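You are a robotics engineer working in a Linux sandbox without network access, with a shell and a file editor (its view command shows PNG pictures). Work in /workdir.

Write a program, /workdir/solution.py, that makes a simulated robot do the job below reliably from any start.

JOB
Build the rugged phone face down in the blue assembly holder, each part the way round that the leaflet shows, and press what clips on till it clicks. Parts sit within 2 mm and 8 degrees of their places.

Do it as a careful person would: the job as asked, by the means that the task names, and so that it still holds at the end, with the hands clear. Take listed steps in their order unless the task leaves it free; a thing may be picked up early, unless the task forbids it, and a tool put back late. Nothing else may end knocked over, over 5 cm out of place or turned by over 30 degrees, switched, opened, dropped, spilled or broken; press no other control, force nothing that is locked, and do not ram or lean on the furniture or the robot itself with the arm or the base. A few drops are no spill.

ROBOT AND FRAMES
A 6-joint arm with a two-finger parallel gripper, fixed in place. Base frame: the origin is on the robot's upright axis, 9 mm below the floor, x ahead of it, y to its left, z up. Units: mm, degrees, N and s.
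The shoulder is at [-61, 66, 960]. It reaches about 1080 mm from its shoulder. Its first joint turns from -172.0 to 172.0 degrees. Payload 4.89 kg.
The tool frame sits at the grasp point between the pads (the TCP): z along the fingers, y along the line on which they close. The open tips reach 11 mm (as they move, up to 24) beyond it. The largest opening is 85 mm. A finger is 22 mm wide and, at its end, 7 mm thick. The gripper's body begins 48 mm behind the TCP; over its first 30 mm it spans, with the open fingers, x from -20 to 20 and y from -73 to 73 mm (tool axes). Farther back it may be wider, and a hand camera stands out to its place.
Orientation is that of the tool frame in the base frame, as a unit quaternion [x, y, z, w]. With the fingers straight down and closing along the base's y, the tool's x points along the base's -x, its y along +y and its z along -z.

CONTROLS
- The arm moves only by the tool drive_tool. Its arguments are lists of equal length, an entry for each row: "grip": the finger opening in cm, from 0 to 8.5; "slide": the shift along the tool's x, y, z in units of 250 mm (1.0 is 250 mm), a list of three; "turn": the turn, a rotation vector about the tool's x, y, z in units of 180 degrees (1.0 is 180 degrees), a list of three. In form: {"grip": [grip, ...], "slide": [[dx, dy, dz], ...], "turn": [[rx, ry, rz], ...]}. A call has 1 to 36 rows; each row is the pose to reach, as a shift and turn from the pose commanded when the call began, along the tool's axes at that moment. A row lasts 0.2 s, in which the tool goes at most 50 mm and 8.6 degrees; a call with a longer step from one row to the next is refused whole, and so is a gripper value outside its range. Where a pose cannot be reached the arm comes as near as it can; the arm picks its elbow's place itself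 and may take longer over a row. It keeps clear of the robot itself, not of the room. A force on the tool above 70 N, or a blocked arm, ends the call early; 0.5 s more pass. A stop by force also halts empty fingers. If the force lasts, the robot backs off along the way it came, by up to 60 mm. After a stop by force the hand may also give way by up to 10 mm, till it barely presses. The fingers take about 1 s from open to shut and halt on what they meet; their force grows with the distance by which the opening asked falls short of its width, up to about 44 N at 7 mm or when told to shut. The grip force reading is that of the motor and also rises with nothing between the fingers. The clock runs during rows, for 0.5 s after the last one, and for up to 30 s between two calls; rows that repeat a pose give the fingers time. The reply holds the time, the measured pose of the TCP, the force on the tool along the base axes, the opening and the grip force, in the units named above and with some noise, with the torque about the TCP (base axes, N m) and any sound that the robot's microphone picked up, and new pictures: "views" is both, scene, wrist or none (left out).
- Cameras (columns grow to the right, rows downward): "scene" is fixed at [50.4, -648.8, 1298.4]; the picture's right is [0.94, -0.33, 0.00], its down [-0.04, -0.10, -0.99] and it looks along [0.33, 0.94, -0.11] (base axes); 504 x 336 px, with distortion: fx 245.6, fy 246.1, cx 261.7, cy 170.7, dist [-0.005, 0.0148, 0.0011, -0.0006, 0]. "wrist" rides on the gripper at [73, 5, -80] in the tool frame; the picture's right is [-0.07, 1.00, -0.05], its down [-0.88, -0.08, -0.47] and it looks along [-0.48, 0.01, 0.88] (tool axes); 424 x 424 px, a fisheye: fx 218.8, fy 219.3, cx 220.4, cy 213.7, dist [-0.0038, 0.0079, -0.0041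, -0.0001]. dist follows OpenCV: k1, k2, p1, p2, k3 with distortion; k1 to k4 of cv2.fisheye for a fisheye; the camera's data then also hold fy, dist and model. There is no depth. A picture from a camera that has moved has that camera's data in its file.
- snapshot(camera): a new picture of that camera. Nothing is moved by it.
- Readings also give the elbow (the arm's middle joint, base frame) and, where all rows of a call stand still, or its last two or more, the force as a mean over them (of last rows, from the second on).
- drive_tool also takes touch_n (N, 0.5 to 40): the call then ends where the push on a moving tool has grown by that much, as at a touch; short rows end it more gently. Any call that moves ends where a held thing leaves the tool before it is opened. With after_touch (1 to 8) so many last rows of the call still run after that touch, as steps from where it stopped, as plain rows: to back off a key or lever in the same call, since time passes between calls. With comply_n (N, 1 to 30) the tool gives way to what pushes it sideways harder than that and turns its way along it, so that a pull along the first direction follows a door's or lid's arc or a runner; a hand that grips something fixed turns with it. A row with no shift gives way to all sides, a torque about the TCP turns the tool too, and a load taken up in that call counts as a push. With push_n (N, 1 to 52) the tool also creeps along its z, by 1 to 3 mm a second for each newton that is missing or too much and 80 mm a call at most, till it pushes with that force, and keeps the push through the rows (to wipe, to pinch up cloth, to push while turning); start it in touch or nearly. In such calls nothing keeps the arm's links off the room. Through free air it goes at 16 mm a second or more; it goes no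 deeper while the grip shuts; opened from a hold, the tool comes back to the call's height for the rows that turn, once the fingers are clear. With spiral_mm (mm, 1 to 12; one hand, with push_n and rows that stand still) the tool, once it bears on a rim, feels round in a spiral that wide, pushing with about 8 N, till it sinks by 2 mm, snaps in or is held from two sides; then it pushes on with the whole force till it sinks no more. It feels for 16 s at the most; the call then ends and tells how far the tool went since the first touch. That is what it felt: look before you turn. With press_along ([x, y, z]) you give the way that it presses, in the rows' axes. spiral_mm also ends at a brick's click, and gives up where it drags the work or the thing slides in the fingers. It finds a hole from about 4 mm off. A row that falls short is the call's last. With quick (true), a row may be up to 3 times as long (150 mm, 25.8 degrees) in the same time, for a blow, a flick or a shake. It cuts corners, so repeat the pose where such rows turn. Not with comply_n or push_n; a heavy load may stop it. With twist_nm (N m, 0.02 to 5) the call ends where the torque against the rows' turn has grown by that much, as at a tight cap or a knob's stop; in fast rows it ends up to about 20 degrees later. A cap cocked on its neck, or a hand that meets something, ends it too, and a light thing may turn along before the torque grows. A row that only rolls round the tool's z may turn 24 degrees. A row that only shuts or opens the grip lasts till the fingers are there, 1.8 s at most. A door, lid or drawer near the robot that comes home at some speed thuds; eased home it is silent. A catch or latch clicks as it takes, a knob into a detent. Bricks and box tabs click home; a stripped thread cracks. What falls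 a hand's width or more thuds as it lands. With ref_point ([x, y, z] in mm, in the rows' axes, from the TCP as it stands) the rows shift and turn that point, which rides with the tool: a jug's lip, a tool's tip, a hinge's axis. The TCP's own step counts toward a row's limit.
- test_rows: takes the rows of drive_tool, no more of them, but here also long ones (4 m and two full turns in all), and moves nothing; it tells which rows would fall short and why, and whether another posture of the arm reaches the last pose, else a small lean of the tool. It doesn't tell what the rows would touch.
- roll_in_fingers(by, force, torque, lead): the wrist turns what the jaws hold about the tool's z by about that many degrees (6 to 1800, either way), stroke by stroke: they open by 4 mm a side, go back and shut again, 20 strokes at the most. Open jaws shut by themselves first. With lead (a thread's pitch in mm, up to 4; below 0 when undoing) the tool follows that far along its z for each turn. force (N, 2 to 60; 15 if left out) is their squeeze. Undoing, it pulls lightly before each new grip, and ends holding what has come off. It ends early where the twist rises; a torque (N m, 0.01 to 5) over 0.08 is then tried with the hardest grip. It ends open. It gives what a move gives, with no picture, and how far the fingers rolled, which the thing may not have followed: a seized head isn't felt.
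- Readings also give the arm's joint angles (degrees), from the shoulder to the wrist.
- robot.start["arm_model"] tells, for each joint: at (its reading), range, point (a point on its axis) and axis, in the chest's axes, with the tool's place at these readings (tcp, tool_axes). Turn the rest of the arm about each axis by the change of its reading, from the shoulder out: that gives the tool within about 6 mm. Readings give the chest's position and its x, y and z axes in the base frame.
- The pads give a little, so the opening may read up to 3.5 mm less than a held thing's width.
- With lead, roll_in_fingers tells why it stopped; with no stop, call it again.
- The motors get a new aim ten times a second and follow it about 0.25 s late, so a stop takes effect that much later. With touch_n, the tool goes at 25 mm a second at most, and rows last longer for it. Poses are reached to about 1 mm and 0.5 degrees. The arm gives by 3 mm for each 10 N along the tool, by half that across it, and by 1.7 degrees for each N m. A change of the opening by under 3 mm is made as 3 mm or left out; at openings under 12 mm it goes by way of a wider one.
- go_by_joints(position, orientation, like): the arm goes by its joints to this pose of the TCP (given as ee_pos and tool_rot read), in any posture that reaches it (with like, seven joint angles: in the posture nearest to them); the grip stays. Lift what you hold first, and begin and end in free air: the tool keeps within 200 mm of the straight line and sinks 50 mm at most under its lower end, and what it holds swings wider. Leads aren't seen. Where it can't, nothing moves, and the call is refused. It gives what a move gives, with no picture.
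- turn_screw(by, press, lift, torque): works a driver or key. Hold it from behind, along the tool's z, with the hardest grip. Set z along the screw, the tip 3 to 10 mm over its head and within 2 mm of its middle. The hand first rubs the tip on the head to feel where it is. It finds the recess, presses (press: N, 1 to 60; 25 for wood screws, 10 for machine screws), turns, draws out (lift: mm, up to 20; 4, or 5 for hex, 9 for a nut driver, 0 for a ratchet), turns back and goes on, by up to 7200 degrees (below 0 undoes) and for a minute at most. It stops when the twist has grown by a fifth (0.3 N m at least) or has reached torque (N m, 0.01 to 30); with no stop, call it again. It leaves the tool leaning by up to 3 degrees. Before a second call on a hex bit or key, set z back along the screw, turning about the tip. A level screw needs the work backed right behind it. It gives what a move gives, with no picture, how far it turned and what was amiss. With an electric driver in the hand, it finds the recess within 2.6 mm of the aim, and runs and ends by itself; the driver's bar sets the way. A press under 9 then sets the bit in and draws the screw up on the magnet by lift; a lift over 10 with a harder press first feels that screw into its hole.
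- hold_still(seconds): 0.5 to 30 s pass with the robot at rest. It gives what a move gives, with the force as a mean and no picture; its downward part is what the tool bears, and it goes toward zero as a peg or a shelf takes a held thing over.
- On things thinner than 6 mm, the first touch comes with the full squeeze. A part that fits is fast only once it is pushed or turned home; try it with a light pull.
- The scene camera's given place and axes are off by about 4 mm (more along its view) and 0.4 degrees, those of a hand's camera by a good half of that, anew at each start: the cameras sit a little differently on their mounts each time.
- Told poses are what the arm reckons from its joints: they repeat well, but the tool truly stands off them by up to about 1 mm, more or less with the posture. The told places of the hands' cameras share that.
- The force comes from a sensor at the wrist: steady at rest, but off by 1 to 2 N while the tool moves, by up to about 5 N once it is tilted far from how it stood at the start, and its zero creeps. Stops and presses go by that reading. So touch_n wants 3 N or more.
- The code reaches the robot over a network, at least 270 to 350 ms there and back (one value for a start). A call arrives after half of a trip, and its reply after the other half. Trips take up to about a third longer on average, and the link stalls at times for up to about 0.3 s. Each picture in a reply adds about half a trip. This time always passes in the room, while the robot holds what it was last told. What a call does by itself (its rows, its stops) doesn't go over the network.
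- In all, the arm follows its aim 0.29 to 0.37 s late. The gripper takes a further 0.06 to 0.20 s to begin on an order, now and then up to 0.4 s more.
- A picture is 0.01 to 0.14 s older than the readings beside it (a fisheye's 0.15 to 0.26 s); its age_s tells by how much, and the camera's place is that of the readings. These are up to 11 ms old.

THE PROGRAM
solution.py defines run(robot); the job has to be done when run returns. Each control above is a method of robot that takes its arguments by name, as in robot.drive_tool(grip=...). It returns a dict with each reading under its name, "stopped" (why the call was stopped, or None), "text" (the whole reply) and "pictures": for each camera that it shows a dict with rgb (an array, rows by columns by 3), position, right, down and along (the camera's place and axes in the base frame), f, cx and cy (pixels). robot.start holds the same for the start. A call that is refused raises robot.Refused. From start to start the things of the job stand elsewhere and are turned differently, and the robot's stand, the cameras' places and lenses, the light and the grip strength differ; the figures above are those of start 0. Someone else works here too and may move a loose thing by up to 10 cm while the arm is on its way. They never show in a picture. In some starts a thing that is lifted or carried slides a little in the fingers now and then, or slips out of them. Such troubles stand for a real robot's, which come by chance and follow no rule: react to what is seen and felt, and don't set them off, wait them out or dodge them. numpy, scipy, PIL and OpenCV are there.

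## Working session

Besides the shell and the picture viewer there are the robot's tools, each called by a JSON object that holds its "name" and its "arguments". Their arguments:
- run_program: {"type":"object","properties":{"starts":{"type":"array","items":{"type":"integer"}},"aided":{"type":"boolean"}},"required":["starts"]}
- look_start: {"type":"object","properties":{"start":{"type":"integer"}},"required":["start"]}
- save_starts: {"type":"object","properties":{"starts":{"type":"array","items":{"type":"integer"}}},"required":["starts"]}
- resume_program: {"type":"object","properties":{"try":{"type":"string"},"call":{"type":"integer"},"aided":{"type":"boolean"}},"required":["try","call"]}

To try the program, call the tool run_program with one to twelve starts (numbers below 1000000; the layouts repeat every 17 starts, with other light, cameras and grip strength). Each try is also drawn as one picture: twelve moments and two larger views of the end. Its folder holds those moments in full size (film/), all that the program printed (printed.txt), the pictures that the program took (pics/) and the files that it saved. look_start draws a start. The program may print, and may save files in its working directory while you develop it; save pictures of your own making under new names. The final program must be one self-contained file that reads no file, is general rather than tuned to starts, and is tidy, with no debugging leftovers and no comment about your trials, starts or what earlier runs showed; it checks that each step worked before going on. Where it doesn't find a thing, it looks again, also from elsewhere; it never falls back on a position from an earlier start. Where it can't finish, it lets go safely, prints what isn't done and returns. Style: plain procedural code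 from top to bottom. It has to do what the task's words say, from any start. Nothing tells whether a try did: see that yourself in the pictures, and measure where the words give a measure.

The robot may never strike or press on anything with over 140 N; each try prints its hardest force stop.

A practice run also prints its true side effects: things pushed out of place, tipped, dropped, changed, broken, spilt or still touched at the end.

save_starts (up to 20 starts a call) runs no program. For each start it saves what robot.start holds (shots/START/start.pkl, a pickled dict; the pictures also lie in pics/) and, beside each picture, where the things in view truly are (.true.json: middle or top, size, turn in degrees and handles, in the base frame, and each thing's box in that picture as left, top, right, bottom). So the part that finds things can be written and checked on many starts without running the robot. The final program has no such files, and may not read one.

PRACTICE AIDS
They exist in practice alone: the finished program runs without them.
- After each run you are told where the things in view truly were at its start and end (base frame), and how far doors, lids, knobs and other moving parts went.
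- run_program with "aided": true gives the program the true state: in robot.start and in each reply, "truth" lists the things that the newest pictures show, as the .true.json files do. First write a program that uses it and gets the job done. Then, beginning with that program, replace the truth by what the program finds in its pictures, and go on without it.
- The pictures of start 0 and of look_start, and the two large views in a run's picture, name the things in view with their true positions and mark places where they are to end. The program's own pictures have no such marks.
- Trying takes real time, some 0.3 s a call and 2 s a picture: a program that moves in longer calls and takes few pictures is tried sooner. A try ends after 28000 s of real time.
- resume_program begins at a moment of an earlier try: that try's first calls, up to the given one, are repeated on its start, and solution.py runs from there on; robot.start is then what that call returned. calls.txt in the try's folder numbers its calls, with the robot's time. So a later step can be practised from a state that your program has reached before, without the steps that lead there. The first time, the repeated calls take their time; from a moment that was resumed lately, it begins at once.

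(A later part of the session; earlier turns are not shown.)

```bash
cd /workdir && sed -n 1,520p solution.py
```

```text
"""Builds the rugged phone face down in the blue assembly holder.

Things are found by drawing their shapes into the wrist camera's pictures and moving the
drawing until it matches. Lengths are in mm, angles in degrees, poses are 4 x 4 matrices.
A thing's own axes are those it has in the holder: the holder's label at -x, the phone's
top at +y, z up from its underside.
"""
from collections import namedtuple
from functools import lru_cache

import cv2
import numpy as np
from scipy.spatial.transform import Rotation as Rot

# ---------------------------------------------------------------- what the things look like

COLOURS = dict(back=(112, 113, 116), black=(38, 38, 38), dark=(56, 56, 57), grey=(90, 90, 90),
               steel=(150, 150, 150), white=(200, 198, 195), amber=(160, 103, 38), orange=(165, 72, 42),
               gold=(175, 140, 78), teal=(45, 70, 72), green=(58, 92, 62), yellow=(190, 155, 42),
               copper=(150, 87, 48), red=(150, 65, 62), blue=(48, 73, 130), beige=(150, 140, 117),
               mesh=(160, 154, 145), plate=(35, 75, 135), label=(130, 150, 180))
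SHADES = dict(top=1.0, side=0.8, end=0.8, pocket=1.2)
BOTH = (-1, 1)
BAYS = ((-16, 56, 9.7, 9.7, .3), (0, 56, 15.7, 8.7, .3), (16, 56, 10.7, 10.7, 9), (0, 31.5, 50.7, 34.8, .3),
        (0, -14, 46.7, 52.9, .3), (-11.5, -51, 24.7, 16.8, .3), (13.5, -51, 20.7, 16.8, .3))
SOCKETS = ((-16, 8, 13.5, 13.5), (0, 8, 10.5, 10.5), (16, 3, 14.5, 22.5), (-15.5, -9, 14.4, 11.5), (0, -12, 12.4, 6.4))

# A shape is a stack of rounded blocks: colour, x, y, width, length, corner radius, from z, to z and,
# if it runs askew, its slant. A block that ends below its start is a pocket.
SHAPES = dict(
    holder=[('plate', 0, 0, 107.4, 170.9, 6.4, -10, 0)]
    + [(c, 45.1 * i, 77.2 * j, d, d, 9, 0, 0) for c, d in (('steel', 7.2), ('grey', 3.1)) for i in BOTH for j in BOTH]
    + [('white', 33.4 * i, 42 * j, 7.6, 15.6, 1, 0, 6.3) for i in BOTH for j in BOTH]
    + [('white', 0, 70.3 * j, 23.7, 7.6, 1, 0, 6.3) for j in BOTH] + [('label', -46.1, 0, 5.4, 41, 0, 0, 0)],
    screen=[('black', 0, 0, 57.8, 132, 7.3, 0, 4), ('steel', 0, 0, 51.1, 120.1, 3, 4, 4),
            ('amber', 0, -21, 11.6, 45.4, 1.5, 4, 4), ('amber', 0, -44, 33.6, 21.5, 1.5, 4, 4),
            ('dark', 0, -46, 15.7, 5.6, 0, 4, 4)],
    frame=[('steel', 0, 0, 57.8, 132, 7.3, 0, 5)] + [('dark', *bay, 5, 3.2) for bay in BAYS],
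    shell=[('orange', 0, 0, 57.8, 132, 7.3, 0, 9.8)]
    + [('black', 20 * i, 56 * j, 9.75, 9.75, 9, 9.8, 7.6) for i in BOTH for j in BOTH]
    + [('black', -7, 39.5, 36.7, 19.75, 2.8, 9.8, 7.6), ('grey', -16, 39.5, 10.5, 10.5, 9, 7.5, 7.5),
       ('grey', 0, 39.5, 7.9, 7.9, 9, 7.5, 7.5)]
    + [('dark', 0, 14.1 - 7.03 * i, 39.9, 2.4, 9, 9.8, 9.8) for i in range(9)],
    logic=[('teal', 0, 0, 50, 34, 1, 0, 1.8)] + [('gold', x, y, w + 1.8, h + 1.8, .5, 1.8, 3) for x, y, w, h in SOCKETS]
    + [('dark', *socket, .2, 3, 1.6) for socket in SOCKETS],
    battery=[('black', 0, 0, 45.8, 51.9, 1, 0, 6), ('yellow', 0, 21.5, 44.7, 7.9, .3, 6, 6),
             ('grey', 0, 10.3, 26.8, 4.3, 0, 6, 6)],
    link=[('black', 1.55, 33.1, 11.8, 5.5, .3, 0, 5.2), ('white', -2.8, -33.7, 8.7, 4.5, .3, 2, 5.2),
          ('amber', -.55, -25.3, 8.1, 12.2, 0, 4.4, 5.2, .35), ('amber', 1.55, 5.9, 8.1, 50.3, 0, 4.4, 5.2)],
    ringer=[('black', 0, 0, 19.9, 15.9, 1.5, 0, 6.2), ('mesh', 0, 0, 17, 13, 1, 6.2, 6.2)]
    + [('dark', 2.2 * i, 0, 1, 10.4, .4, 6.2, 6.2) for i in range(-3, 4)],
    port=[('green', 0, 0, 24, 16, 1, 0, 3), ('gold', 7, 4, 9.1, 5.2, .3, 3, 3.8),
          ('white', -3, -4.4, 7.9, 6.5, .5, 3, 5.8)],
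    shield=[('copper', 0, 0, 13.9, 21.9, .6, 0, 5.2)]
    + [('dark', 3.5 * i, 7 * j, 1.2, 1.2, 9, 5.2, 5.2) for i in BOTH for j in BOTH],
    guard=[('dark', 0, 0, 35.9, 18.9, 2.9, 0, 4.3)]
    + [(c, 8 * i, 0, d, d, 9, z, 5.2) for c, d, z in (('white', 12.9, 4.3), ('black', 10.1, 5.2)) for i in BOTH],
    ear=[('black', 0, 0, 14.9, 7.9, 1.4, 0, 5.4), ('gold', 0, 0, 12.2, 5.4, 1.6, 5.4, 5.4)],
    selfie=[('red', 0, 0, 9, 9, 1, 0, 5), ('white', 0, 0, 8.2, 8.2, 9, 5, 6.2), ('dark', 0, 0, 5.8, 5.8, 9, 6.2, 6.2),
            ('white', 0, 0, 1.8, 1.8, 9, 6.2, 6.2)],
    wide=[('blue', 0, 0, 10, 10, 1, 0, 5), ('steel', 0, 0, 9.1, 9.1, 9, 5, 6.3), ('black', 0, 0, 6.6, 6.6, 9, 6.3, 6.3),
          ('white', 0, 0, 1.8, 1.8, 9, 6.3, 6.3)],
    large=[('beige', 0, 0, 13, 13, 1, 0, 5), ('white', 0, 0, 11.8, 11.8, 9, 5, 6.3),
           ('black', 0, 0, 8.9, 8.9, 9, 6.3, 6.3)],
    reader=[('white', 0, 0, 13.8, 10.8, .5, 0, 5.2)]
    + [('gold', 3.4 * i, 2.1 * j, 2.4, 3.2, .2, 5.2, 5.2) for i in (-1, 0, 1) for j in BOTH],
    bumper=[('black', 0, 0, 9, 9, 9, 0, 5.6)],
    motor=[('steel', 0, 0, 9.9, 9.9, 9, 0, 5.4), ('yellow', 0, 0, 6.6, 6.6, 9, 5.4, 5.4)])

# These lie on the parts board, the others on the module board.
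LARGE = ('screen', 'frame', 'shell', 'logic', 'battery', 'link')

# In how many turns a part looks and fits the same.
ROUND = 72
SYMMETRY = dict(ear=2, ringer=2, reader=2, shield=2, guard=2, selfie=4, wide=4, large=4, motor=ROUND, bumper=ROUND)


def add_faces(name):
    """A small part that has fallen may lie on its side, top or end. Enters these as plain shapes; gives their names."""
    colour, _, _, w, h, r, _, body = SHAPES[name][0]
    top = max(block[7] for block in SHAPES[name])
    tiers = ((1, .2, .65), (.8, .65, .87), (.45, .87, 1)) if SYMMETRY.get(name) == ROUND else ((1, 0, 1),)
    faces = {name + ' on its side': ([(a * w, (body + top) / 2, .3, z0 * h, z1 * h) for a, z0, z1 in tiers], 2)}
    if len(SHAPES[name]) > 1:
        faces[name + ' on its top'] = ([(w, h, r, 0, top)], SYMMETRY.get(name, 2))
    if h < w < 16:
        faces[name + ' on its end'] = ([(h, top, .3, 0, w)], 2)
    for face, (blocks, symmetry) in faces.items():
        SHAPES[face], SYMMETRY[face] = [(colour, 0, 0, *block) for block in blocks], symmetry
    return list(faces)


def large(face):
    return face.split()[0] in LARGE


FACES = {name: [name] + ([] if large(name) else add_faces(name)) for name in list(SHAPES)[1:]}
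FACES['link'].append('link upside down')
SHAPES['link upside down'] = [(colour, x, -y, w, h, r, 5.2 - z1, 5.2 - z0, *np.negative(slant))
                              for colour, x, y, w, h, r, z0, z1, *slant in SHAPES['link']]

# ---------------------------------------------------------------- the leaflet's steps

# on, at: what the part goes on, and where.      side: where the camera stands out, as a turn from the part's x.
# hold: where the fingers' middle goes, so that they clear the part's neighbours.
# width, edge, depth: the part between the fingers, the height of its edge, and how far the tips go below that.
# clips: whether it is pressed till it clicks.   feel: where it is pressed or felt, if not where it is held.
Step = namedtuple('Step', 'name on at side hold width edge depth clips feel', defaults=[()])
STEPS = [Step('screen', 'holder', (0, 0, 0), -90, (0, 0), 58, 4, 3.9, False),
         Step('frame', 'holder', (0, 0, 4), -90, (0, 0), 58, 5.2, 4.6, True, [(0, 6, 5)]),
         Step('ear', 'frame', (0, 56, 3.2), 0, (-3, 0), 8, 5.4, 3.6, False),
         Step('selfie', 'frame', (-16, 56, 3.2), 0, (-5.5, 0), 9, 5.6, 3.8, False),
         Step('motor', 'frame', (16, 56, 3.2), 180, (5.5, 0), 10, 5.4, 3.8, False),
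         Step('port', 'frame', (-11.5, -51, 3.2), 0, (0, 0), 16, 3, 3.2, False, [(-3, -3, 5.8), (14, 5, 3.7)]),
         Step('ringer', 'frame', (13.5, -51, 3.2), 180, (1.5, 0), 16, 6.2, 4, False),
         Step('logic', 'frame', (0, 31.5, 3.2), -90, (0, 0), 50, 1.8, 3.3, False, [(-14, -9, 3), (14, 7, 3)]),
         Step('large', 'logic', (-16, 8, 1.6), -90, (0, -4), 13, 5.6, 3.8, True),
         Step('wide', 'logic', (0, 8, 1.6), 180, (5, 0), 10, 5.6, 3.8, True),
         Step('reader', 'logic', (-15.5, -9, 1.6), -90, (0, -5), 14, 5.2, 3.5, True),
         Step('shield', 'logic', (16, 3, 1.6), -90, (0, -12), 14, 5.2, 3.5, True, [(0, 0, 5.2)]),
         Step('battery', 'frame', (0, -14, 3.2), -90, (0, 0), 46, 6, 3.8, False, [(-12, -17, 6), (12, 17, 6)]),
         Step('link', 'logic', (-1.55, -45.1, 1.6), -90, (1.55, 31), 12, 5.2, 3.6, True,
              [(1.55, 25.7, 5.2), (-2.8, -38, 5.2)]),
         Step('shell', 'frame', (0, 0, 5.2), -90, (0, 0), 58, 9.8, 6.5, True),
         Step('guard', 'shell', (-7, 39.5, 7.6), 0, (0, 0), 19, 5.2, 3.8, True)]
STEPS += [Step('bumper', 'shell', (20 * i, 56 * j, 7.6), -90, (0, 3 + 3 * j), 9, 5.6, 3.9, True)
          for j in BOTH for i in BOTH]
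DROPS = dict(wide=2.5)  # let go so far above the seat, as the fingers would brush its neighbours lower down
PRESS_LEANS = dict(link=6)  # press with the fingers leaned so far, as they would bear on its neighbours too

# ---------------------------------------------------------------- state

# The wrist camera's told place on the hand, and its correction.
CAMERA = dict(fix=np.eye(4), mounts=[])
# The robot, its last readings and the pose last commanded.
ARM = {}
# The kit's size against SHAPES, and what is known of its parts.
KIT = dict(scale=1.0, built=[], levels={}, surveys={}, route=[])

# ---------------------------------------------------------------- geometry


def pose(p=(0, 0, 0), yaw=0.0, R=None):
    T = np.eye(4)
    T[:3, 3] = p
    T[:3, :3] = Rot.from_euler('z', yaw, degrees=True).as_matrix() if R is None else R
    return T


def twist(d):
    return pose(d[:3], R=Rot.from_rotvec(d[3:6]).as_matrix())


def inv(T):
    return np.linalg.inv(T)


def apply(T, points):
    return np.asarray(points, float) @ T[:3, :3].T + T[:3, 3]


def shifted(T, d):
    return pose(d) @ T


def raised(T, h):
    return shifted(T, (0, 0, h))


def at_height(T, z):
    return raised(T, z - T[2, 3])


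def yaw_of(T):
    return np.degrees(np.arctan2(T[1, 0] - T[0, 1], T[0, 0] + T[1, 1]))


def apart(A, B):
    return np.linalg.norm((A - B)[:2, 3])


def first(entry):
    return entry[0]


def second(entry):
    return entry[1]


def sized(*lengths):
    return KIT['scale'] * np.array(lengths, float).squeeze()


def height(name):
    return sized(max(block[7] for block in SHAPES[name]))


def tip_reach(gap):
    """How far the fingertips reach beyond the TCP at this opening."""
    return np.interp(gap, (0, 10, 20, 30, 40, 50, 60, 70, 78, 85),
                     (24.1, 24.4, 24.35, 23.8, 22.8, 21.2, 19.1, 16.4, 13.7, 11.0))

# ---------------------------------------------------------------- the wrist camera


def make_view(picture, gap):
    axes = np.stack([picture['right'], picture['down'], picture['along']], 1)
    return dict(told=pose(picture['position'], R=Rot.from_matrix(axes).as_matrix()), gap=gap,
                rgb=picture['rgb'].astype(np.float32) / np.float32(CAMERA.get('cast', 1)), k=picture['dist'],
                f=np.array([picture['f'], picture['fy']]), c=np.array([picture['cx'], picture['cy']]))


def eye(view):
    return view['told'] @ CAMERA['fix']


def hand(view):
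    return view['told'] @ inv(CAMERA['mount'])


def bend(view, angle):
    return np.polyval([*view['k'][::-1], 1], angle * angle)


def pixels(view, points):
    """Where points given in the camera's axes lie in the picture."""
    r = np.hypot(points[..., 0], points[..., 1]) + 1e-9
    angle = np.arctan2(r, points[..., 2])
    return view['c'] + view['f'] * points[..., :2] * (angle * bend(view, angle) / r)[..., None]


def rays(view, uv):
    q = (uv - view['c']) / view['f']
    angle = r = np.linalg.norm(q, axis=-1) + 1e-9
    for _ in range(4):
        angle = r / bend(view, angle)
    return np.concatenate([q * (np.sin(angle) / r)[..., None], np.cos(angle)[..., None]], -1)


def clear_pixels(view):
    """The pixels that show neither the gripper nor the lens's rim."""
    if 'clear' not in view:
        n = len(view['rgb'])
        view['clear'] = cv2.circle(np.zeros((n, n), np.uint8), (n // 2, n // 2), int(0.51 * n), 1, -1)
        to_eye = inv(CAMERA['mount'] @ CAMERA['fix'])
        g, tip = view['gap'] / 2, tip_reach(view['gap'])
        links = ((12, [(g - 0.4, tip + 0.8), (g + 9, tip + 0.8), (g + 9, tip - 38), (g - 0.4, tip - 38)]),
                 (15, [(g + 1, tip - 33), (g + 26, tip - 33), (g + 26, tip - 60), (g + 1, tip - 60)]),
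                 (20, [(g - 1, tip - 45), (g + 34, tip - 45), (g + 56, -70), (g / 3, -70)]),
                 (22, [(0, -54), (80, -54), (80, -85), (0, -85)]))
        for side in BOTH:
            for x, profile in links:
                corners = [(a, side * y, z) for a in (-x, x) for p, q in zip(profile, profile[1:] + profile[:1])
                           for y, z in np.linspace(p, q, 4)]
                uv = np.round(16 * pixels(view, apply(to_eye, corners))).astype(np.int32)
                cv2.fillConvexPoly(view['clear'], cv2.convexHull(uv), 0, shift=4)
    return view['clear']

# ---------------------------------------------------------------- drawing shapes


def blur(image, sigma):
    return cv2.GaussianBlur(image, (0, 0), sigma).reshape(image.shape)


@lru_cache(maxsize=None)
def outline(x, y, w, h, r, slant=0.0):
    r = max(0.01, min(r, w / 2, h / 2))
    corners = []
    for k, (sx, sy) in enumerate(((1, 1), (-1, 1), (-1, -1), (1, -1))):
        a = (k + np.linspace(0, 1, 7 if r > 1.2 else 3)) * np.pi / 2
        corners += list(np.stack([sx * (w / 2 - r) + r * np.cos(a), sy * (h / 2 - r) + r * np.sin(a)], 1))
    xy = np.concatenate([np.linspace(a, b, int(np.ceil(np.linalg.norm(b - a) / 6 - 1e-6)), endpoint=False)
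                         for a, b in zip(corners, corners[1:] + corners[:1])])
    xy[:, 0] += slant * xy[:, 1]
    return xy + (x, y)


def lifted(xy, z):
    return np.column_stack([xy, np.full(len(xy), z)])


def edge_points(shape):
    return KIT['scale'] * np.concatenate([lifted(outline(*b[1:6], *b[8:]), z) for b in shape for z in b[6:8]])


def paint(canvas, project, shape, camera, faces, owner):
    """Fills each face of the shape with its number in faces, as seen from the point camera."""
    def corners(xy, z):
        return np.round(16 * np.clip(project(KIT['scale'] * lifted(xy, z)), -2e4, 2e4)).astype(np.int32)

    def fill(polygons, colour, face):
        if len(polygons):
            cv2.fillPoly(canvas, polygons, faces.setdefault((owner, colour, face), len(faces)), shift=4)

    camera = np.divide(camera, KIT['scale'])
    for colour, x, y, w, h, r, z0, z1, *slant in shape:
        xy = outline(x, y, w, h, r, *slant)
        if z1 < z0:
            r = min(r, w / 2, h / 2)
            floor = xy + (camera[:2] - xy) * (z0 - z1) / (camera[2] - z1) - (x, y)
            core = np.clip(floor, (r - w / 2, r - h / 2), (w / 2 - r, h / 2 - r))
            floor = core + (floor - core) * np.minimum(1, r / (np.linalg.norm(floor - core, axis=1)[:, None] + 1e-9))
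            fill([corners(xy, z0)], colour, 'pocket')
            fill([corners(floor + (x, y), z0)], colour, 'top')
            continue
        top = corners(xy, z1)
        if z1 > z0:
            foot, edge = corners(xy, z0), np.roll(xy, -1, 0) - xy
            facing = edge[:, 1] * (camera[0] - xy[:, 0]) > edge[:, 0] * (camera[1] - xy[:, 1])
            crosswise = abs(edge[:, 0]) > abs(edge[:, 1])
            walls = np.stack([top, np.roll(top, -1, 0), np.roll(foot, -1, 0), foot], 1)
            fill(walls[facing & crosswise], colour, 'end')
            fill(walls[facing & ~crosswise], colour, 'side')
        fill([top], colour, 'top')


def draw(things, size, softness):
    """The share of each pixel that each face covers, the faces, and their usual colours."""
    w, h = size
    fine = 8 if w * h < 9000 else 4
    canvas = np.zeros((h * fine, w * fine), np.uint8)
    faces = {(None, 'back', 'top'): 0}
    for owner, (shape, project, camera) in enumerate(things):
        paint(canvas, lambda points: (project(points) + 0.5) * fine - 0.5, shape, camera, faces, owner)
    cell = (np.arange(h * fine) // fine * w)[:, None] + np.arange(w * fine) // fine
    shares = np.bincount((cell * len(faces) + canvas).ravel(), minlength=w * h * len(faces)) / fine ** 2
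    usual = np.float32([np.multiply(COLOURS[colour], SHADES[face]) for _, colour, face in faces])
    return blur(np.float32(shares).reshape(h, w, -1), softness), list(faces), usual

# ---------------------------------------------------------------- finding a shape in a picture

HUES = np.float32([[0.58, 0.71, 0.41], [0.58, -0.71, 0.41], [0.58, 0, -0.82]])  # to brightness, redness, yellowness
GRAIN = np.float32([40, 5, 5])  # the variance in each of these that means nothing
UNSEEN = -1.0
DIMMEST = 0.4  # the share of the light that is left in the deepest shadow
SMALL = 16  # how far a small part reaches from its middle, at most


def plan_view(view, around, n, cell, softness):
    """The level of the pose around as a map of n cells each way: its colours, what is in sight, and its points."""
    x, y = np.meshgrid(*[np.arange(-n, n + 1) * cell] * 2)
    points = np.dstack([x, y, 0 * x]) + around[:3, 3]
    uv = np.float32(pixels(view, apply(inv(eye(view)), points)))
    seen = np.float32(cv2.remap(clear_pixels(view), uv, None, cv2.INTER_NEAREST))
    return cv2.remap(blur(view['rgb'], softness), uv, None, cv2.INTER_LINEAR) * seen[..., None], seen, points


def spot_holder(view, around):
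    """The pose of a blue rectangle of about the holder's size at the level of the pose around, or None."""
    image, _, points = plan_view(view, around, 150, 2, 1)
    for blueness in (1.6, 1.3, 2.0):
        blue = np.uint8(image[..., 2] > blueness * image[..., 0] + 5)
        for patch in cv2.findContours(blue, cv2.RETR_EXTERNAL, cv2.CHAIN_APPROX_NONE)[0]:
            (u, v), (w, h), angle = cv2.minAreaRect(patch)
            share = 2 * np.sort((w, h)) / SHAPES['holder'][0][3:5]
            if 0.7 < share.min() and share.max() < 1.3 and cv2.contourArea(patch) > 0.7 * w * h:
                return pose(points[0, 0] + (2 * u, 2 * v, 0), angle + 90 * (w > h))
    return None


@lru_cache(maxsize=None)
def extent(name):
    return max(np.linalg.norm(outline(*b[1:6]), axis=1).max() for b in SHAPES[name])


def edge_directions(image):
    """The direction of the edge at each pixel, as a vector at twice its angle; sharp edges all count alike."""
    slope = cv2.Sobel(image, -1, 1, 0, scale=1 / 8) + 1j * cv2.Sobel(image, -1, 0, 1, scale=1 / 8)
    field = (slope * slope).sum(-1)
    field /= abs(field) + 2 * GRAIN[0]
    return np.dstack([field.real, field.imag])


def likeness(image, edges, seen, name, yaw, cell, softness):
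    """How well the part, seen from above, would explain the map at each place (1 at best).

    Small parts are judged by brightness and hue; large ones, which mirror the lamps, by edges and hue.
    """
    half, turn = int(extent(name) / cell) + 6, pose(yaw=yaw)
    things = [(SHAPES[name], lambda p: apply(turn, p)[:, :2] / cell + half, (0, 0, 1e5))]
    shares, _, usual = draw(things, (2 * half + 1,) * 2, softness)
    region = cv2.dilate(np.float32(shares.max(-1) < 0.8), cv2.getStructuringElement(cv2.MORPH_ELLIPSE, (9, 9)))
    area, norm = region.sum(), np.linalg.norm(shares[..., 0] * region)
    back, front = shares[..., 0] * region / norm, shares[..., 1:] @ usual[1:] @ HUES * region[..., None]

    def total(a, kernel):
        return cv2.matchTemplate(np.float32(a), np.float32(kernel), cv2.TM_CCORR)

    def unexplained(channels):
        """The share of the pattern that is left with the best background and the best strength of the part."""
        match, weight, misfit, spread, least = 0, 1, 0, 0, 0.6
        for c in channels:
            shown, shared = image[..., c], (front[..., c] * back).sum()
            power, ground = total(shown * shown, region) + area * GRAIN[c], total(shown, back)
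            match += total(shown, front[..., c] - back * shared)
            weight += ((front[..., c] - back * shared) ** 2).sum()
            misfit += power - ground ** 2
            spread += power - total(shown, region) ** 2 / area
            if c == 0:
                least *= np.maximum(DIMMEST, (ground - shared) / norm / (COLOURS['back'] @ HUES)[0])
        gain = np.clip(match / weight, least, 1.8)
        return (misfit - gain * (2 * match - gain * weight)) / spread

    if extent(name) < SMALL:
        left, needed = unexplained([0]) * unexplained([1, 2]), 0.98
    else:
        drawn = edge_directions(shares @ usual)
        match = sum(total(edges[..., c], drawn[..., c]) for c in (0, 1))
        strength = np.sqrt((total((edges * edges).sum(-1), region) + 0.02 * area) * (drawn * drawn).sum())
        left, needed = (1 - match / strength) * np.maximum(0.9, unexplained([1, 2])), 0.75
    return np.pad(np.where(total(seen, region) > needed * area, np.maximum(1 - left, -0.9), UNSEEN), half)


def spot(view, name, places, radius, count=1):
    """For each place, the likeliest poses of the part lying level within the radius, as (likeness, pose)."""
    grain = (eye(view)[2, 3] - places[0][2, 3]) / view['f'][0]
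    cell = max(grain, min(1.5 + radius / 165, extent(name) / 20))
    top, symmetry = height(name), SYMMETRY.get(name, 1)
    yaws = np.linspace(0, 360 / symmetry, int(np.ceil(2.6 * extent(name) / cell / symmetry)), endpoint=False)
    rim = int(extent(name) / cell) + 6
    maps = [plan_view(view, raised(P, top), int(radius / cell) + rim, cell, 0.8 * cell / grain) for P in places]
    image, seen, _ = map(np.concatenate, zip(*maps))
    edges = edge_directions(image) * cv2.erode(seen, np.ones((3, 3)))[..., None]
    image, softness = image @ HUES, np.hypot(0.8, 0.7 * grain / cell)
    scores = np.array([likeness(image, edges, seen, name, yaw, cell, softness) for yaw in yaws])
    found = []
    for (_, _, points), score in zip(maps, np.split(scores, len(maps), 1)):
        score, points = score[:, rim:-rim, rim:-rim], points[rim:-rim, rim:-rim] - (0, 0, top)
        best = score.max(0)
        peaks = np.argwhere(best == cv2.dilate(best, np.ones((rim, rim))))
        peaks = peaks[np.argsort(-best[tuple(peaks.T)])[:count]]
        found += [(best[i, j], pose(points[i, j], yaws[score[:, i, j].argmax()])) for i, j in peaks]
    return found

# ---------------------------------------------------------------- fitting a shape to pictures

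SLIDE, SINK, TILT, TURN, SCALE, MOUNT = (0, 1), (2,), (3, 4), (5,), (6,), (7, 8, 9, 10, 11, 12)


def window(view, shape, T):
    """The corner of a box round the thing in the picture, and which of the box's pixels count."""
    uv = pixels(view, apply(inv(eye(view)) @ T, edge_points(shape)))
    low, high = np.clip([np.floor(uv.min(0)) - 7, np.ceil(uv.max(0)) + 8], 0, len(view['rgb'])).astype(int)
    if (high - low).min() < 8:
        return low, np.zeros((1, 1))
    mask = np.zeros((high - low)[::-1], np.uint8)
    cv2.fillConvexPoly(mask, cv2.convexHull(np.round(uv - low).astype(np.int32)), 1)
    mask = cv2.dilate(mask, cv2.getStructuringElement(cv2.MORPH_ELLIPSE, (9, 9)))
    return low, np.float32(mask * clear_pixels(view)[low[1]:high[1], low[0]:high[0]])


def detail(image, mask):
    """The edges within the mask, without the slow changes that light and shadow bring."""
    m = mask[..., None]
    return (blur(image * m, 0.6) / (blur(m, 0.6) + 1e-6) - blur(image * m, 3.0) / (blur(m, 3.0) + 1e-6))[mask > 0]


def tint(shares, usual, image, mask):
    """Colours the drawn faces like the image: gives the colours and each pixel's contrast, misfit and weight."""
    on = mask > 0
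    drawn, shown = detail(shares, mask), detail(image, mask)
    usual = usual * image[on].mean(0) / (shares[on] @ usual).mean(0)
    weight, contrast = np.ones((2, len(shown), 1), np.float32)
    sums = np.zeros(mask.shape + (2,), np.float32)
    for _ in range(3):
        A = drawn * contrast
        weighted = (A * weight).T
        colours = usual + np.linalg.solve(weighted @ A + 0.05 * np.eye(len(usual)), weighted @ (shown - A @ usual))
        model = drawn @ colours
        sums[on] = np.stack([(model * shown).sum(1), (model * model).sum(1)], 1)
        local = blur(sums, 7)[on] + 0.15 * sums[on][:, 1].mean() + 1e-6
        contrast = np.clip(local[:, :1] / local[:, 1:], 0.4, 1.8)
        misfit = shown - contrast * model
        error = (misfit * misfit).sum(1, keepdims=True)
        noise = 6 * np.median(error) + 0.15 * (shown * shown).sum(1).mean() + 1e-6
        weight = 1 / (1 + error / noise)
    return np.float32(colours), contrast, misfit, weight / noise, 1 - error.sum() / ((shown * shown).sum() + 1e-6)


def compare(view, things, which, softness):
    """Normal equations for one thing's shift, turn and scale and the camera's shift and turn; and the fit's quality."""
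    shape, T = things[which]
    low, mask = window(view, shape, T)
    if mask.sum() < 40:
        return np.zeros((13, 13)), np.zeros(13), 0.0
    (h, w), on, to_eye = mask.shape, mask > 0, inv(eye(view))
    image = (blur(view['rgb'], softness) if softness else view['rgb'])[low[1]:low[1] + h, low[0]:low[0] + w]
    shares, faces, usual = draw([(s, lambda p, C=to_eye @ U: pixels(view, apply(C, p)) - low, inv(to_eye @ U)[:3, 3])
                                 for s, U in things], (w, h), np.hypot(softness, 0.7))
    colours, contrast, misfit, weight, quality = tint(shares, usual, image, mask)
    own = shares[on] @ np.float32([owner == which for owner, _, _ in faces]) > 0.01
    to_thing = inv(to_eye @ T)
    sight = rays(view, np.stack(np.meshgrid(np.arange(w), np.arange(h)), -1) + low)
    drop = sized(max(block[7] for block in shape)) - 1 - to_thing[2, 3]
    points = sight * np.clip(drop / np.minimum(sight @ to_thing[2, :3], -1e-3), 20, 900)[..., None]
    uv = pixels(view, points)
    flow = np.stack([(pixels(view, points + 0.01 * e) - uv) / 0.01 for e in np.eye(3)], -1)
    down, right = np.gradient(shares @ colours, axis=(0, 1))
    change = -(right[..., None] * flow[..., None, 0, :] + down[..., None] * flow[..., None, 1, :])
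    change = detail(np.float32(change).reshape(h, w, 9), mask).reshape(-1, 3, 3) * contrast[..., None]
    P = points[on][:, None]
    Q, moved = apply(to_thing, P), change @ to_thing[:3, :3].T
    J = np.dstack([moved, np.cross(Q, moved), (moved * Q).sum(-1), -change, -np.cross(P, change)])
    weighted = (J * (weight * own[:, None])[..., None]).reshape(-1, 13).T
    return weighted @ J.reshape(-1, 13), weighted @ misfit.ravel(), quality


def fit(views, shape, T, free, under=(), over=(), softnesses=(1.5, 0)):
    """Moves the shape, between the things under and over it, until it matches the views."""
    free = list(free)
    for softness in softnesses:
        for _ in range(12):
            things = [*under, (shape, T), *over]
            H, g, quality = map(sum, zip(*[compare(view, things, len(under), softness) for view in views]))
            step = np.zeros(13)
            step[free] = np.linalg.solve(H[np.ix_(free, free)] + 1e-3 * np.eye(len(free)), g[free])
            size = abs(step * (1, 1, 1, 20, 20, 20, 50, 1, 1, 1, 100, 100, 100)).max()
            step /= max(1, size / 5)
            T = T @ twist(step[:6])
```

```bash
cd /workdir && sed -n 520,980p solution.py
```

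```text
            T = T @ twist(step[:6])
            KIT['scale'] *= 1 + step[6]
            CAMERA['fix'] = CAMERA['fix'] @ twist(step[7:])
            if size < 0.02 + 0.04 * softness:
                break
    return T, quality / len(views)

# ---------------------------------------------------------------- the arm

DOWN = pose(R=np.diag([1.0, -1.0, -1.0]))
SPREAD = 0.11  # how far the hand gives outward for each newton that it presses down


def note(reply):
    ARM['at'] = pose(reply['ee_pos'], R=Rot.from_quat(reply['tool_rot']).as_matrix())
    ARM['gap'], ARM['push'] = reply['finger_gap'], reply['wrist_force'][2]
    ARM['clicked'] = ARM.get('clicked') or any(sound in str(reply.get('heard')) for sound in ('snap', 'click'))
    return reply


def begin(robot):
    note(robot.start)
    ARM.update(robot=robot, aim=ARM['at'], grip=min(85.0, ARM['gap']), chest=np.array(robot.start['chest position']))


def posture(T):
    """How far the arm stretches for this pose of the tool, and the angle of its last joint."""
    wrist = T[:3, 3] - 242 * T[:3, 2] - ARM['chest'] - (60, 0, 0)
    swing = np.arctan2(wrist[1], wrist[0]) - np.arcsin(min(1, 134 / np.hypot(*wrist[:2])))
    across = np.array([-np.sin(swing), np.cos(swing), 0])
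    link = np.cross(T[:3, 2], across)
    link /= np.linalg.norm(link)
    return np.linalg.norm(wrist - 134 * across - 100 * link), np.degrees(np.arctan2(T[:3, 1] @ link, T[:3, 1] @ across))


def reachable(*poses):
    return all(stretch < 806 and abs(roll) < 171 for stretch, roll in map(posture, poses))


def within_reach(T):
    while posture(T)[0] > 800:
        T = shifted(T, -0.01 * T[:3, 3] * (1, 1, 0))
    return T


def fingers_at(point, side, gap, lean=0):
    """The tool's pose with the fingers' lowest edge at the point; a lean above 0 lifts the camera."""
    a = np.radians(lean)
    tips = pose((-11 * np.clip(lean / 25, -1, 1), 0, tip_reach(gap)))
    rise = (11 - abs(tips[0, 3])) * abs(np.sin(a))
    return raised(pose(point, side), rise) @ DOWN @ twist([0, 0, 0, 0, a, 0]) @ inv(tips)


def line(A, B, stride):
    """Rows from A to B, turning the way that keeps the last joint within its range."""
    turn = Rot.from_matrix(A[:3, :3].T @ B[:3, :3])
    roll = 2 * np.arctan2(*turn.as_quat()[2:])
    lean = (turn * Rot.from_rotvec([0, 0, -roll])).as_rotvec()
    roll += 2 * np.pi * np.round((np.radians(posture(B)[1] - posture(A)[1]) - roll) / (2 * np.pi))
    way = (B - A)[:3, 3]
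    n = int(np.ceil(max(np.linalg.norm(way) / stride, np.degrees(np.hypot(roll, np.linalg.norm(lean))) / 8.2, 0.5)))
    return [shifted(A, f * way) @ twist([0, 0, 0, *f * lean]) @ pose(yaw=np.degrees(f * roll))
            for f in np.arange(1, n + 1) / n]


def drive(rows, **options):
    """Runs the rows and keeps track of the commanded pose. Tells whether they ran to their end."""
    for k in range(0, len(rows), 36):
        A, B = ARM['aim'], rows[k:k + 36][-1]
        steps = [inv(A) @ T for T in rows[k:k + 36]]
        reply = note(ARM['robot'].drive_tool(
            grip=[ARM['grip'] / 10] * len(steps), slide=[(D[:3, 3] / 250).tolist() for D in steps],
            turn=[(Rot.from_matrix(D[:3, :3]).as_rotvec() / np.pi).tolist() for D in steps], **options))
        off, askew = (ARM['at'] - B)[:3, 3], Rot.from_matrix(ARM['at'][:3, :3] @ B[:3, :3].T).as_rotvec()
        if 'measured one' in reply['text']:
            ARM['aim'] = ARM['at']
        elif options:
            way = A[:3, 2] if 'push_n' in options else (B - A)[:3, 3]
            ARM['aim'] = shifted(B, way * (way @ off) / (way @ way + 1e-9))
        else:
            trust = 0.2 * (max(np.linalg.norm(D[:3, 3]) for D in steps) > 2.5)
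            off *= np.where(abs(off) > 1, trust > 0, trust)
            askew *= np.where(abs(askew) > 0.011, trust > 0, trust / 2)
            ARM['aim'] = pose(B[:3, 3] + off, R=Rot.from_rotvec(askew).as_matrix() @ B[:3, :3])
        if reply['stopped']:
            return False
    return True


def go(*poses, grip=None, stride=45, rest=0, **options):
    """Moves through the poses by at most stride mm a row, then stays for so many rows."""
    if grip is not None:
        ARM['grip'] = float(np.clip(grip, 0, 85))
    path = [ARM['aim'], *poses]
    return drive([row for A, B in zip(path, poses) for row in line(A, B, stride)] + path[-1:] * rest, **options)


def travel(T, clearance=32, **options):
    """Goes to the pose with the fingertips at least so high over the holder's plate on the way."""
    z = KIT['holder'][2, 3] + tip_reach(0) + clearance
    over = [at_height(U, z) for U in (ARM['aim'], T) if U[2, 3] < z - 1]
    return go(*[U for U in over for _ in range(2)], T, **options)


def settle(T, tolerance, unloaded):
    """The arm stops up to half a millimetre off, differently each time: comes in anew until it stands well.

    Gives up when the upward force has grown from its unloaded reading, as then something is in the way.
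    """
    for k in range(10):
        if (abs(T - ARM['at'])[:3, 3] <= np.multiply(tolerance, 1 + k / 8)).all() or ARM['push'] > unloaded + 3:
            break
        swerve = 1.8 * (tolerance[0] < 0.5)
        if not go(shifted(T, (swerve * np.cos(2.4 * k), swerve * np.sin(2.4 * k), 4)), T, stride=3):
            break


def look():
    view = make_view(ARM['robot'].snapshot(camera='wrist')['pictures']['wrist'], ARM['gap'])
    if len(CAMERA['mounts']) < 12:
        CAMERA['mounts'].append(inv(ARM['at']) @ view['told'])
        mounts = np.array(CAMERA['mounts'])
        CAMERA['mount'] = pose(mounts[:, :3, 3].mean(0), R=Rot.from_matrix(mounts[:, :3, :3]).mean().as_matrix())
    return view


def look_down(point):
    """A picture from a camera at the point, or as near to it as the arm reaches."""
    T = within_reach(pose(np.add(point, (0, -73, -80)), 90) @ DOWN)
    go(at_height(ARM['aim'], max(ARM['aim'][2, 3], T[2, 3] - 30)), T, grip=85, rest=1)
    return look()


def bear_down(force):
    """Presses with the force. Under load the arm spreads outward, so the hand is drawn in by as much."""
    outward = ARM['aim'][:3, 3] * (1, 1, 0) / np.hypot(*ARM['aim'][:2, 3])
    return go(shifted(ARM['aim'], SPREAD * (ARM['push'] - force) * outward), stride=0.55, rest=8, push_n=force)


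def touch(T, above=4, below=6):
    """Lowers the shut fingers lightly onto what lies near the pose; gives how far above the pose they stop."""
    go(raised(T, above), stride=8)
    go(raised(T, -below), stride=1, touch_n=3)
    return (ARM['at'] - T)[2, 3]

# ---------------------------------------------------------------- the holder

STACK = ('holder', 'screen', 'frame', 'logic', 'link', 'shell')
# Poses of the hand for measuring the holder: the camera's side, the lean and the place.
HOLDER_VIEWS = ((180, (0, 0), (-70, 0, 55)), (180, (0, 0), (-10, 0, 55)), (270, (0, 0), (-10, 0, 55)),
                (270, (0, 25), (-40, 0, 60)), (270, (0, 0), (-75, 35, 55)), (270, (25, 0), (-70, -20, 65)),
                (270, (-25, 0), (-70, 20, 65)), (360, (0, 0), (-70, 0, 55)), (360, (0, 0), (-10, 0, 55)))


def find_holder():
    """Finds the holder, and by it the kit's scale and the camera's true place and colour cast."""
    for x, y in ((600, 340), (600, 160), (600, 520), (600, -20), (480, 700), (480, 340), (480, -200)):
        bench = pose(ARM['chest'] + (x, y, -210))
        H = spot_holder(look_down(bench[:3, 3] + (0, 0, 340)), shifted(bench, (60, 0, 0)))
        if H is None:
            continue
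        views = [look_down(H[:3, 3] + (-20, dy, 230)) for dy in (-40, 20, 80)]
        H = spot_holder(views[1], H)
        if H is None:
            continue
        H, quality = fit(views, SHAPES['holder'], H, SLIDE + SINK + TURN + SCALE, softnesses=(4, 2))
        if quality > 0.6 and 0.8 < KIT['scale'] < 1.2:
            return measure_holder(min(H, H @ pose(yaw=180), key=lambda T: -T[0, 1]))
        KIT['scale'] = 1.0
    return False


def measure_holder(H):
    views = []
    for side, lean, place in HOLDER_VIEWS:
        T = H @ pose(yaw=side) @ pose(place) @ DOWN @ twist([0, 0, 0, *np.radians(lean), 0])
        go(within_reach(T), rest=1)
        views.append(look())
    shape = SHAPES['holder']
    H, _ = fit(views, shape, H, SLIDE + SINK + TURN + SCALE + MOUNT, softnesses=(3,))
    H = max(H, H @ pose(yaw=180), key=lambda T: sum(compare(view, [(shape, T)], 0, 1.5)[2] for view in views))
    plate = H @ fingers_at((0, 0, 0), 0, 0)
    go(raised(plate, 15), grip=0, rest=4)
    H = raised(H, touch(plate))
    go(raised(plate, 30))
    H, quality = fit(views, shape, H, SLIDE + TURN + SCALE + MOUNT)
    blocks = [plan_view(view, H @ pose(sized(b[1], b[2], b[7])), 1, 1, 0.5)
              for view in views for b in shape if b[0] == 'white']
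    white = np.median(np.concatenate([image[seen > 0] for image, seen, _ in blocks]), 0)
    CAMERA['cast'] = white / white.mean()
    KIT['holder'] = H
    return quality > 0.6


def seat(step):
    return KIT.get(step.on, KIT['holder']) @ pose(sized(*step.at))


def assembly(name):
    """The shape of a part together with what has been built onto it."""
    shape, rim = list(SHAPES[name]), max(block[7] for block in SHAPES[name])
    for step in KIT['built']:
        if step.on == name and step.name not in ('screen', 'frame', 'link'):
            x, y, z = step.at
            shape += [(b[0], b[1] + x, b[2] + y, *b[3:6], min(max(b[6] + z, rim), max(b[6:8]) + z), b[7] + z)
                      for b in assembly(step.name)]
    return shape


def phone(focus=None):
    """What stands in the holder, as the things under the part in focus and the things over it."""
    stack = [name for name in ('holder', 'screen', 'frame') if name in KIT]
    things = [(assembly(name), KIT[name]) for name in stack]
    link = [(SHAPES['link'], KIT['link'])] if 'link' in KIT and 'shell' not in KIT else []
    if focus in stack:
        return things[:stack.index(focus)], link
    return things, link


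def on_holder(points):
    return (abs(apply(inv(KIT['holder']), points))[..., :2] < sized(*SHAPES['holder'][0][3:5]) / 2).all(-1)


def standing(points):
    """How high the holder and what is built so far stand at these points; beside them, the bench."""
    z = np.full(len(points), KIT['holder'][2, 3] + sized(SHAPES['holder'][0][6]))
    for shape, T in sum(phone(), []):
        local = apply(inv(T), points)[:, :2] / KIT['scale']
        for block in shape:
            z[(2 * abs(local - block[1:3]) < block[3:5]).all(1)] = T[2, 3] + sized(block[7])
    return z


def realign(view, name, held=()):
    """Corrects the known pose of a thing in the holder by the view, and with it those of the things on top."""
    under, over = phone(name)
    before = KIT[name]
    T, _ = fit([view], assembly(name), before, SLIDE + TURN, under, [*over, *held], (0,))
    if apart(T, before) < 2.5:
        KIT.update({each: T @ inv(before) @ KIT[each] for each in STACK[STACK.index(name):] if each in KIT})

# ---------------------------------------------------------------- planning a grasp


Grasp = namedtuple('Grasp', 'point side width lean', defaults=[0])  # in the part's axes, as fingers_at takes them


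def turns(name, P):
    """The poses in which the part looks and fits as it does in P."""
    return [P @ pose(yaw=yaw) for yaw in range(0, 360, max(30, 360 // SYMMETRY.get(name, 1)))]


def pinches(name):
    """The ways to pinch a part, square on or askew: the side, the width between the fingers, and the skew."""
    return [(side + skew, (width + 8 * abs(np.sin(np.radians(skew)))) / np.cos(np.radians(skew)), abs(skew))
            for side, width in zip((90, 0, 270, 180), sized(*SHAPES[name][0][3:5] * 2))
            for skew in (range(-21, 22, 7) if name in ('logic', 'battery') else (0,))
            if width < 70 and ('link' not in name or side % 180)]


def leaned(name, P, grasp):
    """The grasp, leaned as far as the arm needs to reach it, with its lowest edge so much deeper; or None."""
    x, y, z = grasp.point
    for lean in sorted(range(-20, 51, 2), key=abs):
        low = max(z - 11 * abs(np.sin(np.radians(lean))), min(z, -3.6 if large(name) else 0.4))
        option = grasp._replace(point=(x, y, low), lean=lean)
        if reachable(P @ fingers_at(*option), raised(P @ fingers_at(*option), 36)):
            return option
    return None


def can_seat(step, grasp):
    """Whether the arm can seat the part with this grasp, rather than only bring it nearer."""
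    upright = abs(grasp.lean) <= dict(screen=16, frame=16, logic=0, link=0).get(step.name, 8)
    return upright and (grasp.side - step.side) % 180 == 0 and reachable(raised(seat(step) @ fingers_at(*grasp), 30))


def plan_grasp(step, P):
    """The pose of a part on a pedestal, turned to suit the arm, and the grasp for it; or None if it is out of reach."""
    point = (*sized(*step.hold), sized(step.edge) - step.depth)
    ways = [(step.side, sized(step.width), 0), (step.side + 180, sized(step.width), 2)]
    if step.hold == (0, 0):
        ways += [(side, width, 20 + skew / 2) for side, width, skew in pinches(step.name)]
    plans = []
    for U in turns(step.name, P):
        for side, width, cost in ways:
            grasp = leaned(step.name, U, Grasp(point, side, width))
            if grasp:
                strain = abs(posture(U @ fingers_at(*grasp))[1]) / 100 + max(grasp.lean / 4, -grasp.lean / 3)
                if SYMMETRY.get(step.name) == 4:  # a square part goes in as it is laid out, not crosswise
                    strain += 10 * round((U[:3, 0] @ KIT['layout'][:3, 1]) ** 2)
                plans.append((strain + (cost if can_seat(step, grasp) else max(cost, 19)), U, grasp))
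    return min(plans, key=first)[1:] if plans else None


def clutter(views, name, P, places):
    """How much stands at these places in the part's axes: on the holder as built, elsewhere by the edges seen."""
    block = sized(*SHAPES[name][0][1:5])
    points = apply(P, lifted(places[(abs(places - block[:2]) > block[2:] / 2 + 3).any(1)], height(name) / 2))
    columns = points + np.array([[(0, 0, z)] for z in (0, 5, 10)])
    edges = [cv2.remap(view['edges'], np.float32(pixels(view, apply(inv(eye(view)), columns))), None, cv2.INTER_LINEAR)
             for view in views]
    return np.where(on_holder(points), standing(points) > points[:, 2], np.median(edges, 0).max(0)).mean()


def plan_rescue(name, P, views, tried):
    """The untried grasp with the most room on a stray part: its drawbacks, the part's pose and the grasp."""
    x, y, w, h, _, _, edge = sized(*SHAPES[name][0][1:])
    low = -3 if large(name) and 'link' not in name else min(0, edge - 4.5)
    plans = [(np.inf, P, None)]
    for U in turns(name, P)[:3]:
        for side, width, skew in pinches(name):
            feet = [(u, finger * (width / 2 + v), 0) for u in range(-13, 14) for v in range(-1, 14) for finger in BOTH]
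            for shift in np.linspace(-1, 1, 7) * max(8, (w + h - width) / 2.5):
                grasp = leaned(name, U, Grasp(apply(pose((x, y, low), side), (shift, 0, 0)), side, width))
                if grasp:
                    T = U @ fingers_at(*grasp)
                    crowded = clutter(views, name, U, apply(pose(grasp.point, side), feet)[:, :2])
                    again = sum(np.exp(-(apart(T, S) / 8) ** 2) * (T[:3, 1] @ S[:3, 1]) ** 8 for S in tried)
                    strain = abs(shift) / 800 + (skew + abs(grasp.lean)) / 300 + abs(posture(T)[1]) / 2e4 + T[2, 1] ** 2
                    plans.append((crowded + 0.2 * again + strain, U, grasp))
    return min(plans, key=first)

# ---------------------------------------------------------------- finding a part on its pedestal


# Stations of the camera, from the holder's middle.
PARTS_BOARD = tuple((-40, y, 210) for y in (150, 215, 280, 340))
MODULE_BOARD = tuple((x, y, 165) for x in (-110, -30, 50) for y in (-130, -205, -280))
WHOLE_BENCH = tuple((x, y, 210) for x in (-100, 10) for y in range(-200, 420, 100))
PEDESTAL = 3.5  # about how far the parts on the boards lie above the holder's plate


def board_of(name):
    return PARTS_BOARD if large(name) else MODULE_BOARD


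def survey(stations):
    return [dict(look_down(KIT['holder'][:3, 3] + station), station=station) for station in stations]


def blank_out(views, name, P):
    """From now on, the views don't count where they show this thing."""
    for view in views:
        uv = np.clip(pixels(view, apply(inv(eye(view)) @ P, edge_points(SHAPES[name]))), -2e3, 2e3)
        cv2.fillConvexPoly(clear_pixels(view), cv2.convexHull(np.int32(uv.round())), 0)


def rival_likeness(view, name, P):
    """How much the place looks like another small part that is still to be built in."""
    rivals = {step.name for step in STEPS if step not in KIT['built']} - {name, *LARGE} if extent(name) < SMALL else ()
    return max([0] + [spot(view, rival, [P], 3 if extent(rival) < SMALL else 11)[0][0] for rival in rivals])


def candidates(name, views):
    """Places where the part may lie, the likeliest first: its merit, its pose and the two views that show it best."""
    level, radius = KIT['holder'][2, 3] + sized(PEDESTAL), 165 if large(name) else 110
    sightings = [(score - (apart(eye(view), P) / radius) ** 2 / 12, P)
                 for view in views for score, P in spot(view, name, [at_height(eye(view), level)], radius, 6)]
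    places = []
    for _, P in sorted(sightings, key=first, reverse=True):
        if len(places) < 8 and all(apart(P, Q) > 15 for Q in places):
            places.append(P)
    ranked = []
    for place, *spots in zip(places, *[spot(view, name, places, 6) for view in views]):
        nearest = np.argsort([apart(eye(view), place) + 1e3 * (score == UNSEEN)
                              for view, (score, _) in zip(views, spots)])
        a, b = sorted(nearest[:4], key=lambda k: -spots[k][0])[:2]
        own, P = spots[a]
        merit = (own + max(0, spots[b][0])) / 2 + 2 * min(0.1, own - rival_likeness(views[a], name, P))
        ranked.append((merit, P, [views[a], views[b]]))
    return sorted(ranked, key=first, reverse=True)


def look_over(T):
    """A picture from nearly straight above what the fingers would hold in the pose T."""
    back = -T[:3, 0] * (1, 1, 0) / np.hypot(*T[:2, 0])
    poses = [shifted(raised(T, 33), way * back) for way in (45, 30, 15, 0)]
    travel(next((U for U in poses if reachable(U)), poses[-1]), grip=85, rest=2)
    return look()


def look_at_seat(step):
    return look_over(seat(step) @ fingers_at((0, 28, 0), -90, 0))


def level_of(step, P, grasp):
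    """The height of the part's underside: as felt before nearby on its board, or else felt on its top now."""
    felt = KIT['levels'].setdefault(board_of(step.name), [])
    for Q in felt[::-1]:
        if not large(step.name) or apart(P, Q) < 250 and abs(P - Q)[2, 3] < 2.5:
            return Q[2, 3]
    point = sized(*step.feel[0]) if step.clips and step.feel else (0, 0, height(step.name))
    top = P @ fingers_at(point, grasp.side, 0, grasp.lean)
    go(raised(top, 16), grip=0, rest=5)
    felt.append(raised(P, touch(top, 8, 10)))
    go(raised(ARM['aim'], 16), stride=8)
    return felt[-1][2, 3]


def turn_of(name):
    return () if SYMMETRY.get(name) == ROUND else TURN


def fit_either_way(views, name, P, free, under=()):
    """Fits the part as it lies in P and, if that makes a difference, end for end; gives the better fit."""
    ways = [P] if name in SYMMETRY else [P, P @ pose(yaw=180)]
    return max((fit(views, SHAPES[name], U, free + turn_of(name), under) for U in ways), key=second)


def inspect(step, P, far_views=None):
    """Looks closely at a place. If the part lies there on a pedestal, gives its pose and the grasp for it.

    Without views from farther off, the height of P is taken as known.
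    """
    name, shape = step.name, SHAPES[step.name]
    plan = plan_grasp(step, P)
    if plan is None:
        return None
    above = look_over(plan[0] @ fingers_at(*plan[1]))
    score, P = spot(above, name, [P], 12)[0]
    if score < 0.35 or far_views and score < rival_likeness(above, name, P) - 0.08:
        return None
    P, quality = fit_either_way([above], name, P, SLIDE)
    plan = plan_grasp(step, P)
    if quality < max(0.5, 1.15 - score) or plan is None:
        return None
    P, grasp = plan
    if far_views:
        P, _ = fit(far_views + [above], shape, P, SLIDE + SINK, softnesses=(2, 1))
        if abs(P - plan[0])[2, 3] > (22 if large(name) else 5.5):
            return None
        P, _ = fit([above], shape, at_height(P, level_of(step, P, grasp)), SLIDE)
    go(raised(P @ fingers_at(*grasp), 14), grip=grasp.width + 25, rest=3)
    beside = look()
    Q, quality = fit([beside], shape, P, SLIDE)
    if quality < 0.25 or apart(P, Q) > 2.5:
        return None
    return fit([above, beside], shape, P, SLIDE + turn_of(name), softnesses=(0,))[0], grasp


def find(step):
    """Looks for the part on its board: where the last views of it suggest, then in new views, then from elsewhere.

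    Gives its pose and the grasp for it; failing that, the likeliest place and None.
    """
    board = board_of(step.name)
    for attempt, stations in enumerate((board, board, np.add(board, (-20, 25, 10)))):
        if attempt or board not in KIT['surveys']:
            KIT['surveys'][board] = survey(stations)
            blank_out(KIT['surveys'][board], 'holder', KIT['holder'])
        ranked = candidates(step.name, KIT['surveys'][board])
        for merit, P, pair in ranked[:1 + 2 * attempt]:
            if merit < 0.3:
                break
            if not large(step.name):  # should the part fall on its way, it will stand out against these views
                KIT['route'] = survey(np.linspace((0, 50, 160), (*(P - KIT['holder'])[:2, 3], 160), 4))
            plan = inspect(step, P, pair)
            if plan:
                return plan
    return ranked[0][1], None
```

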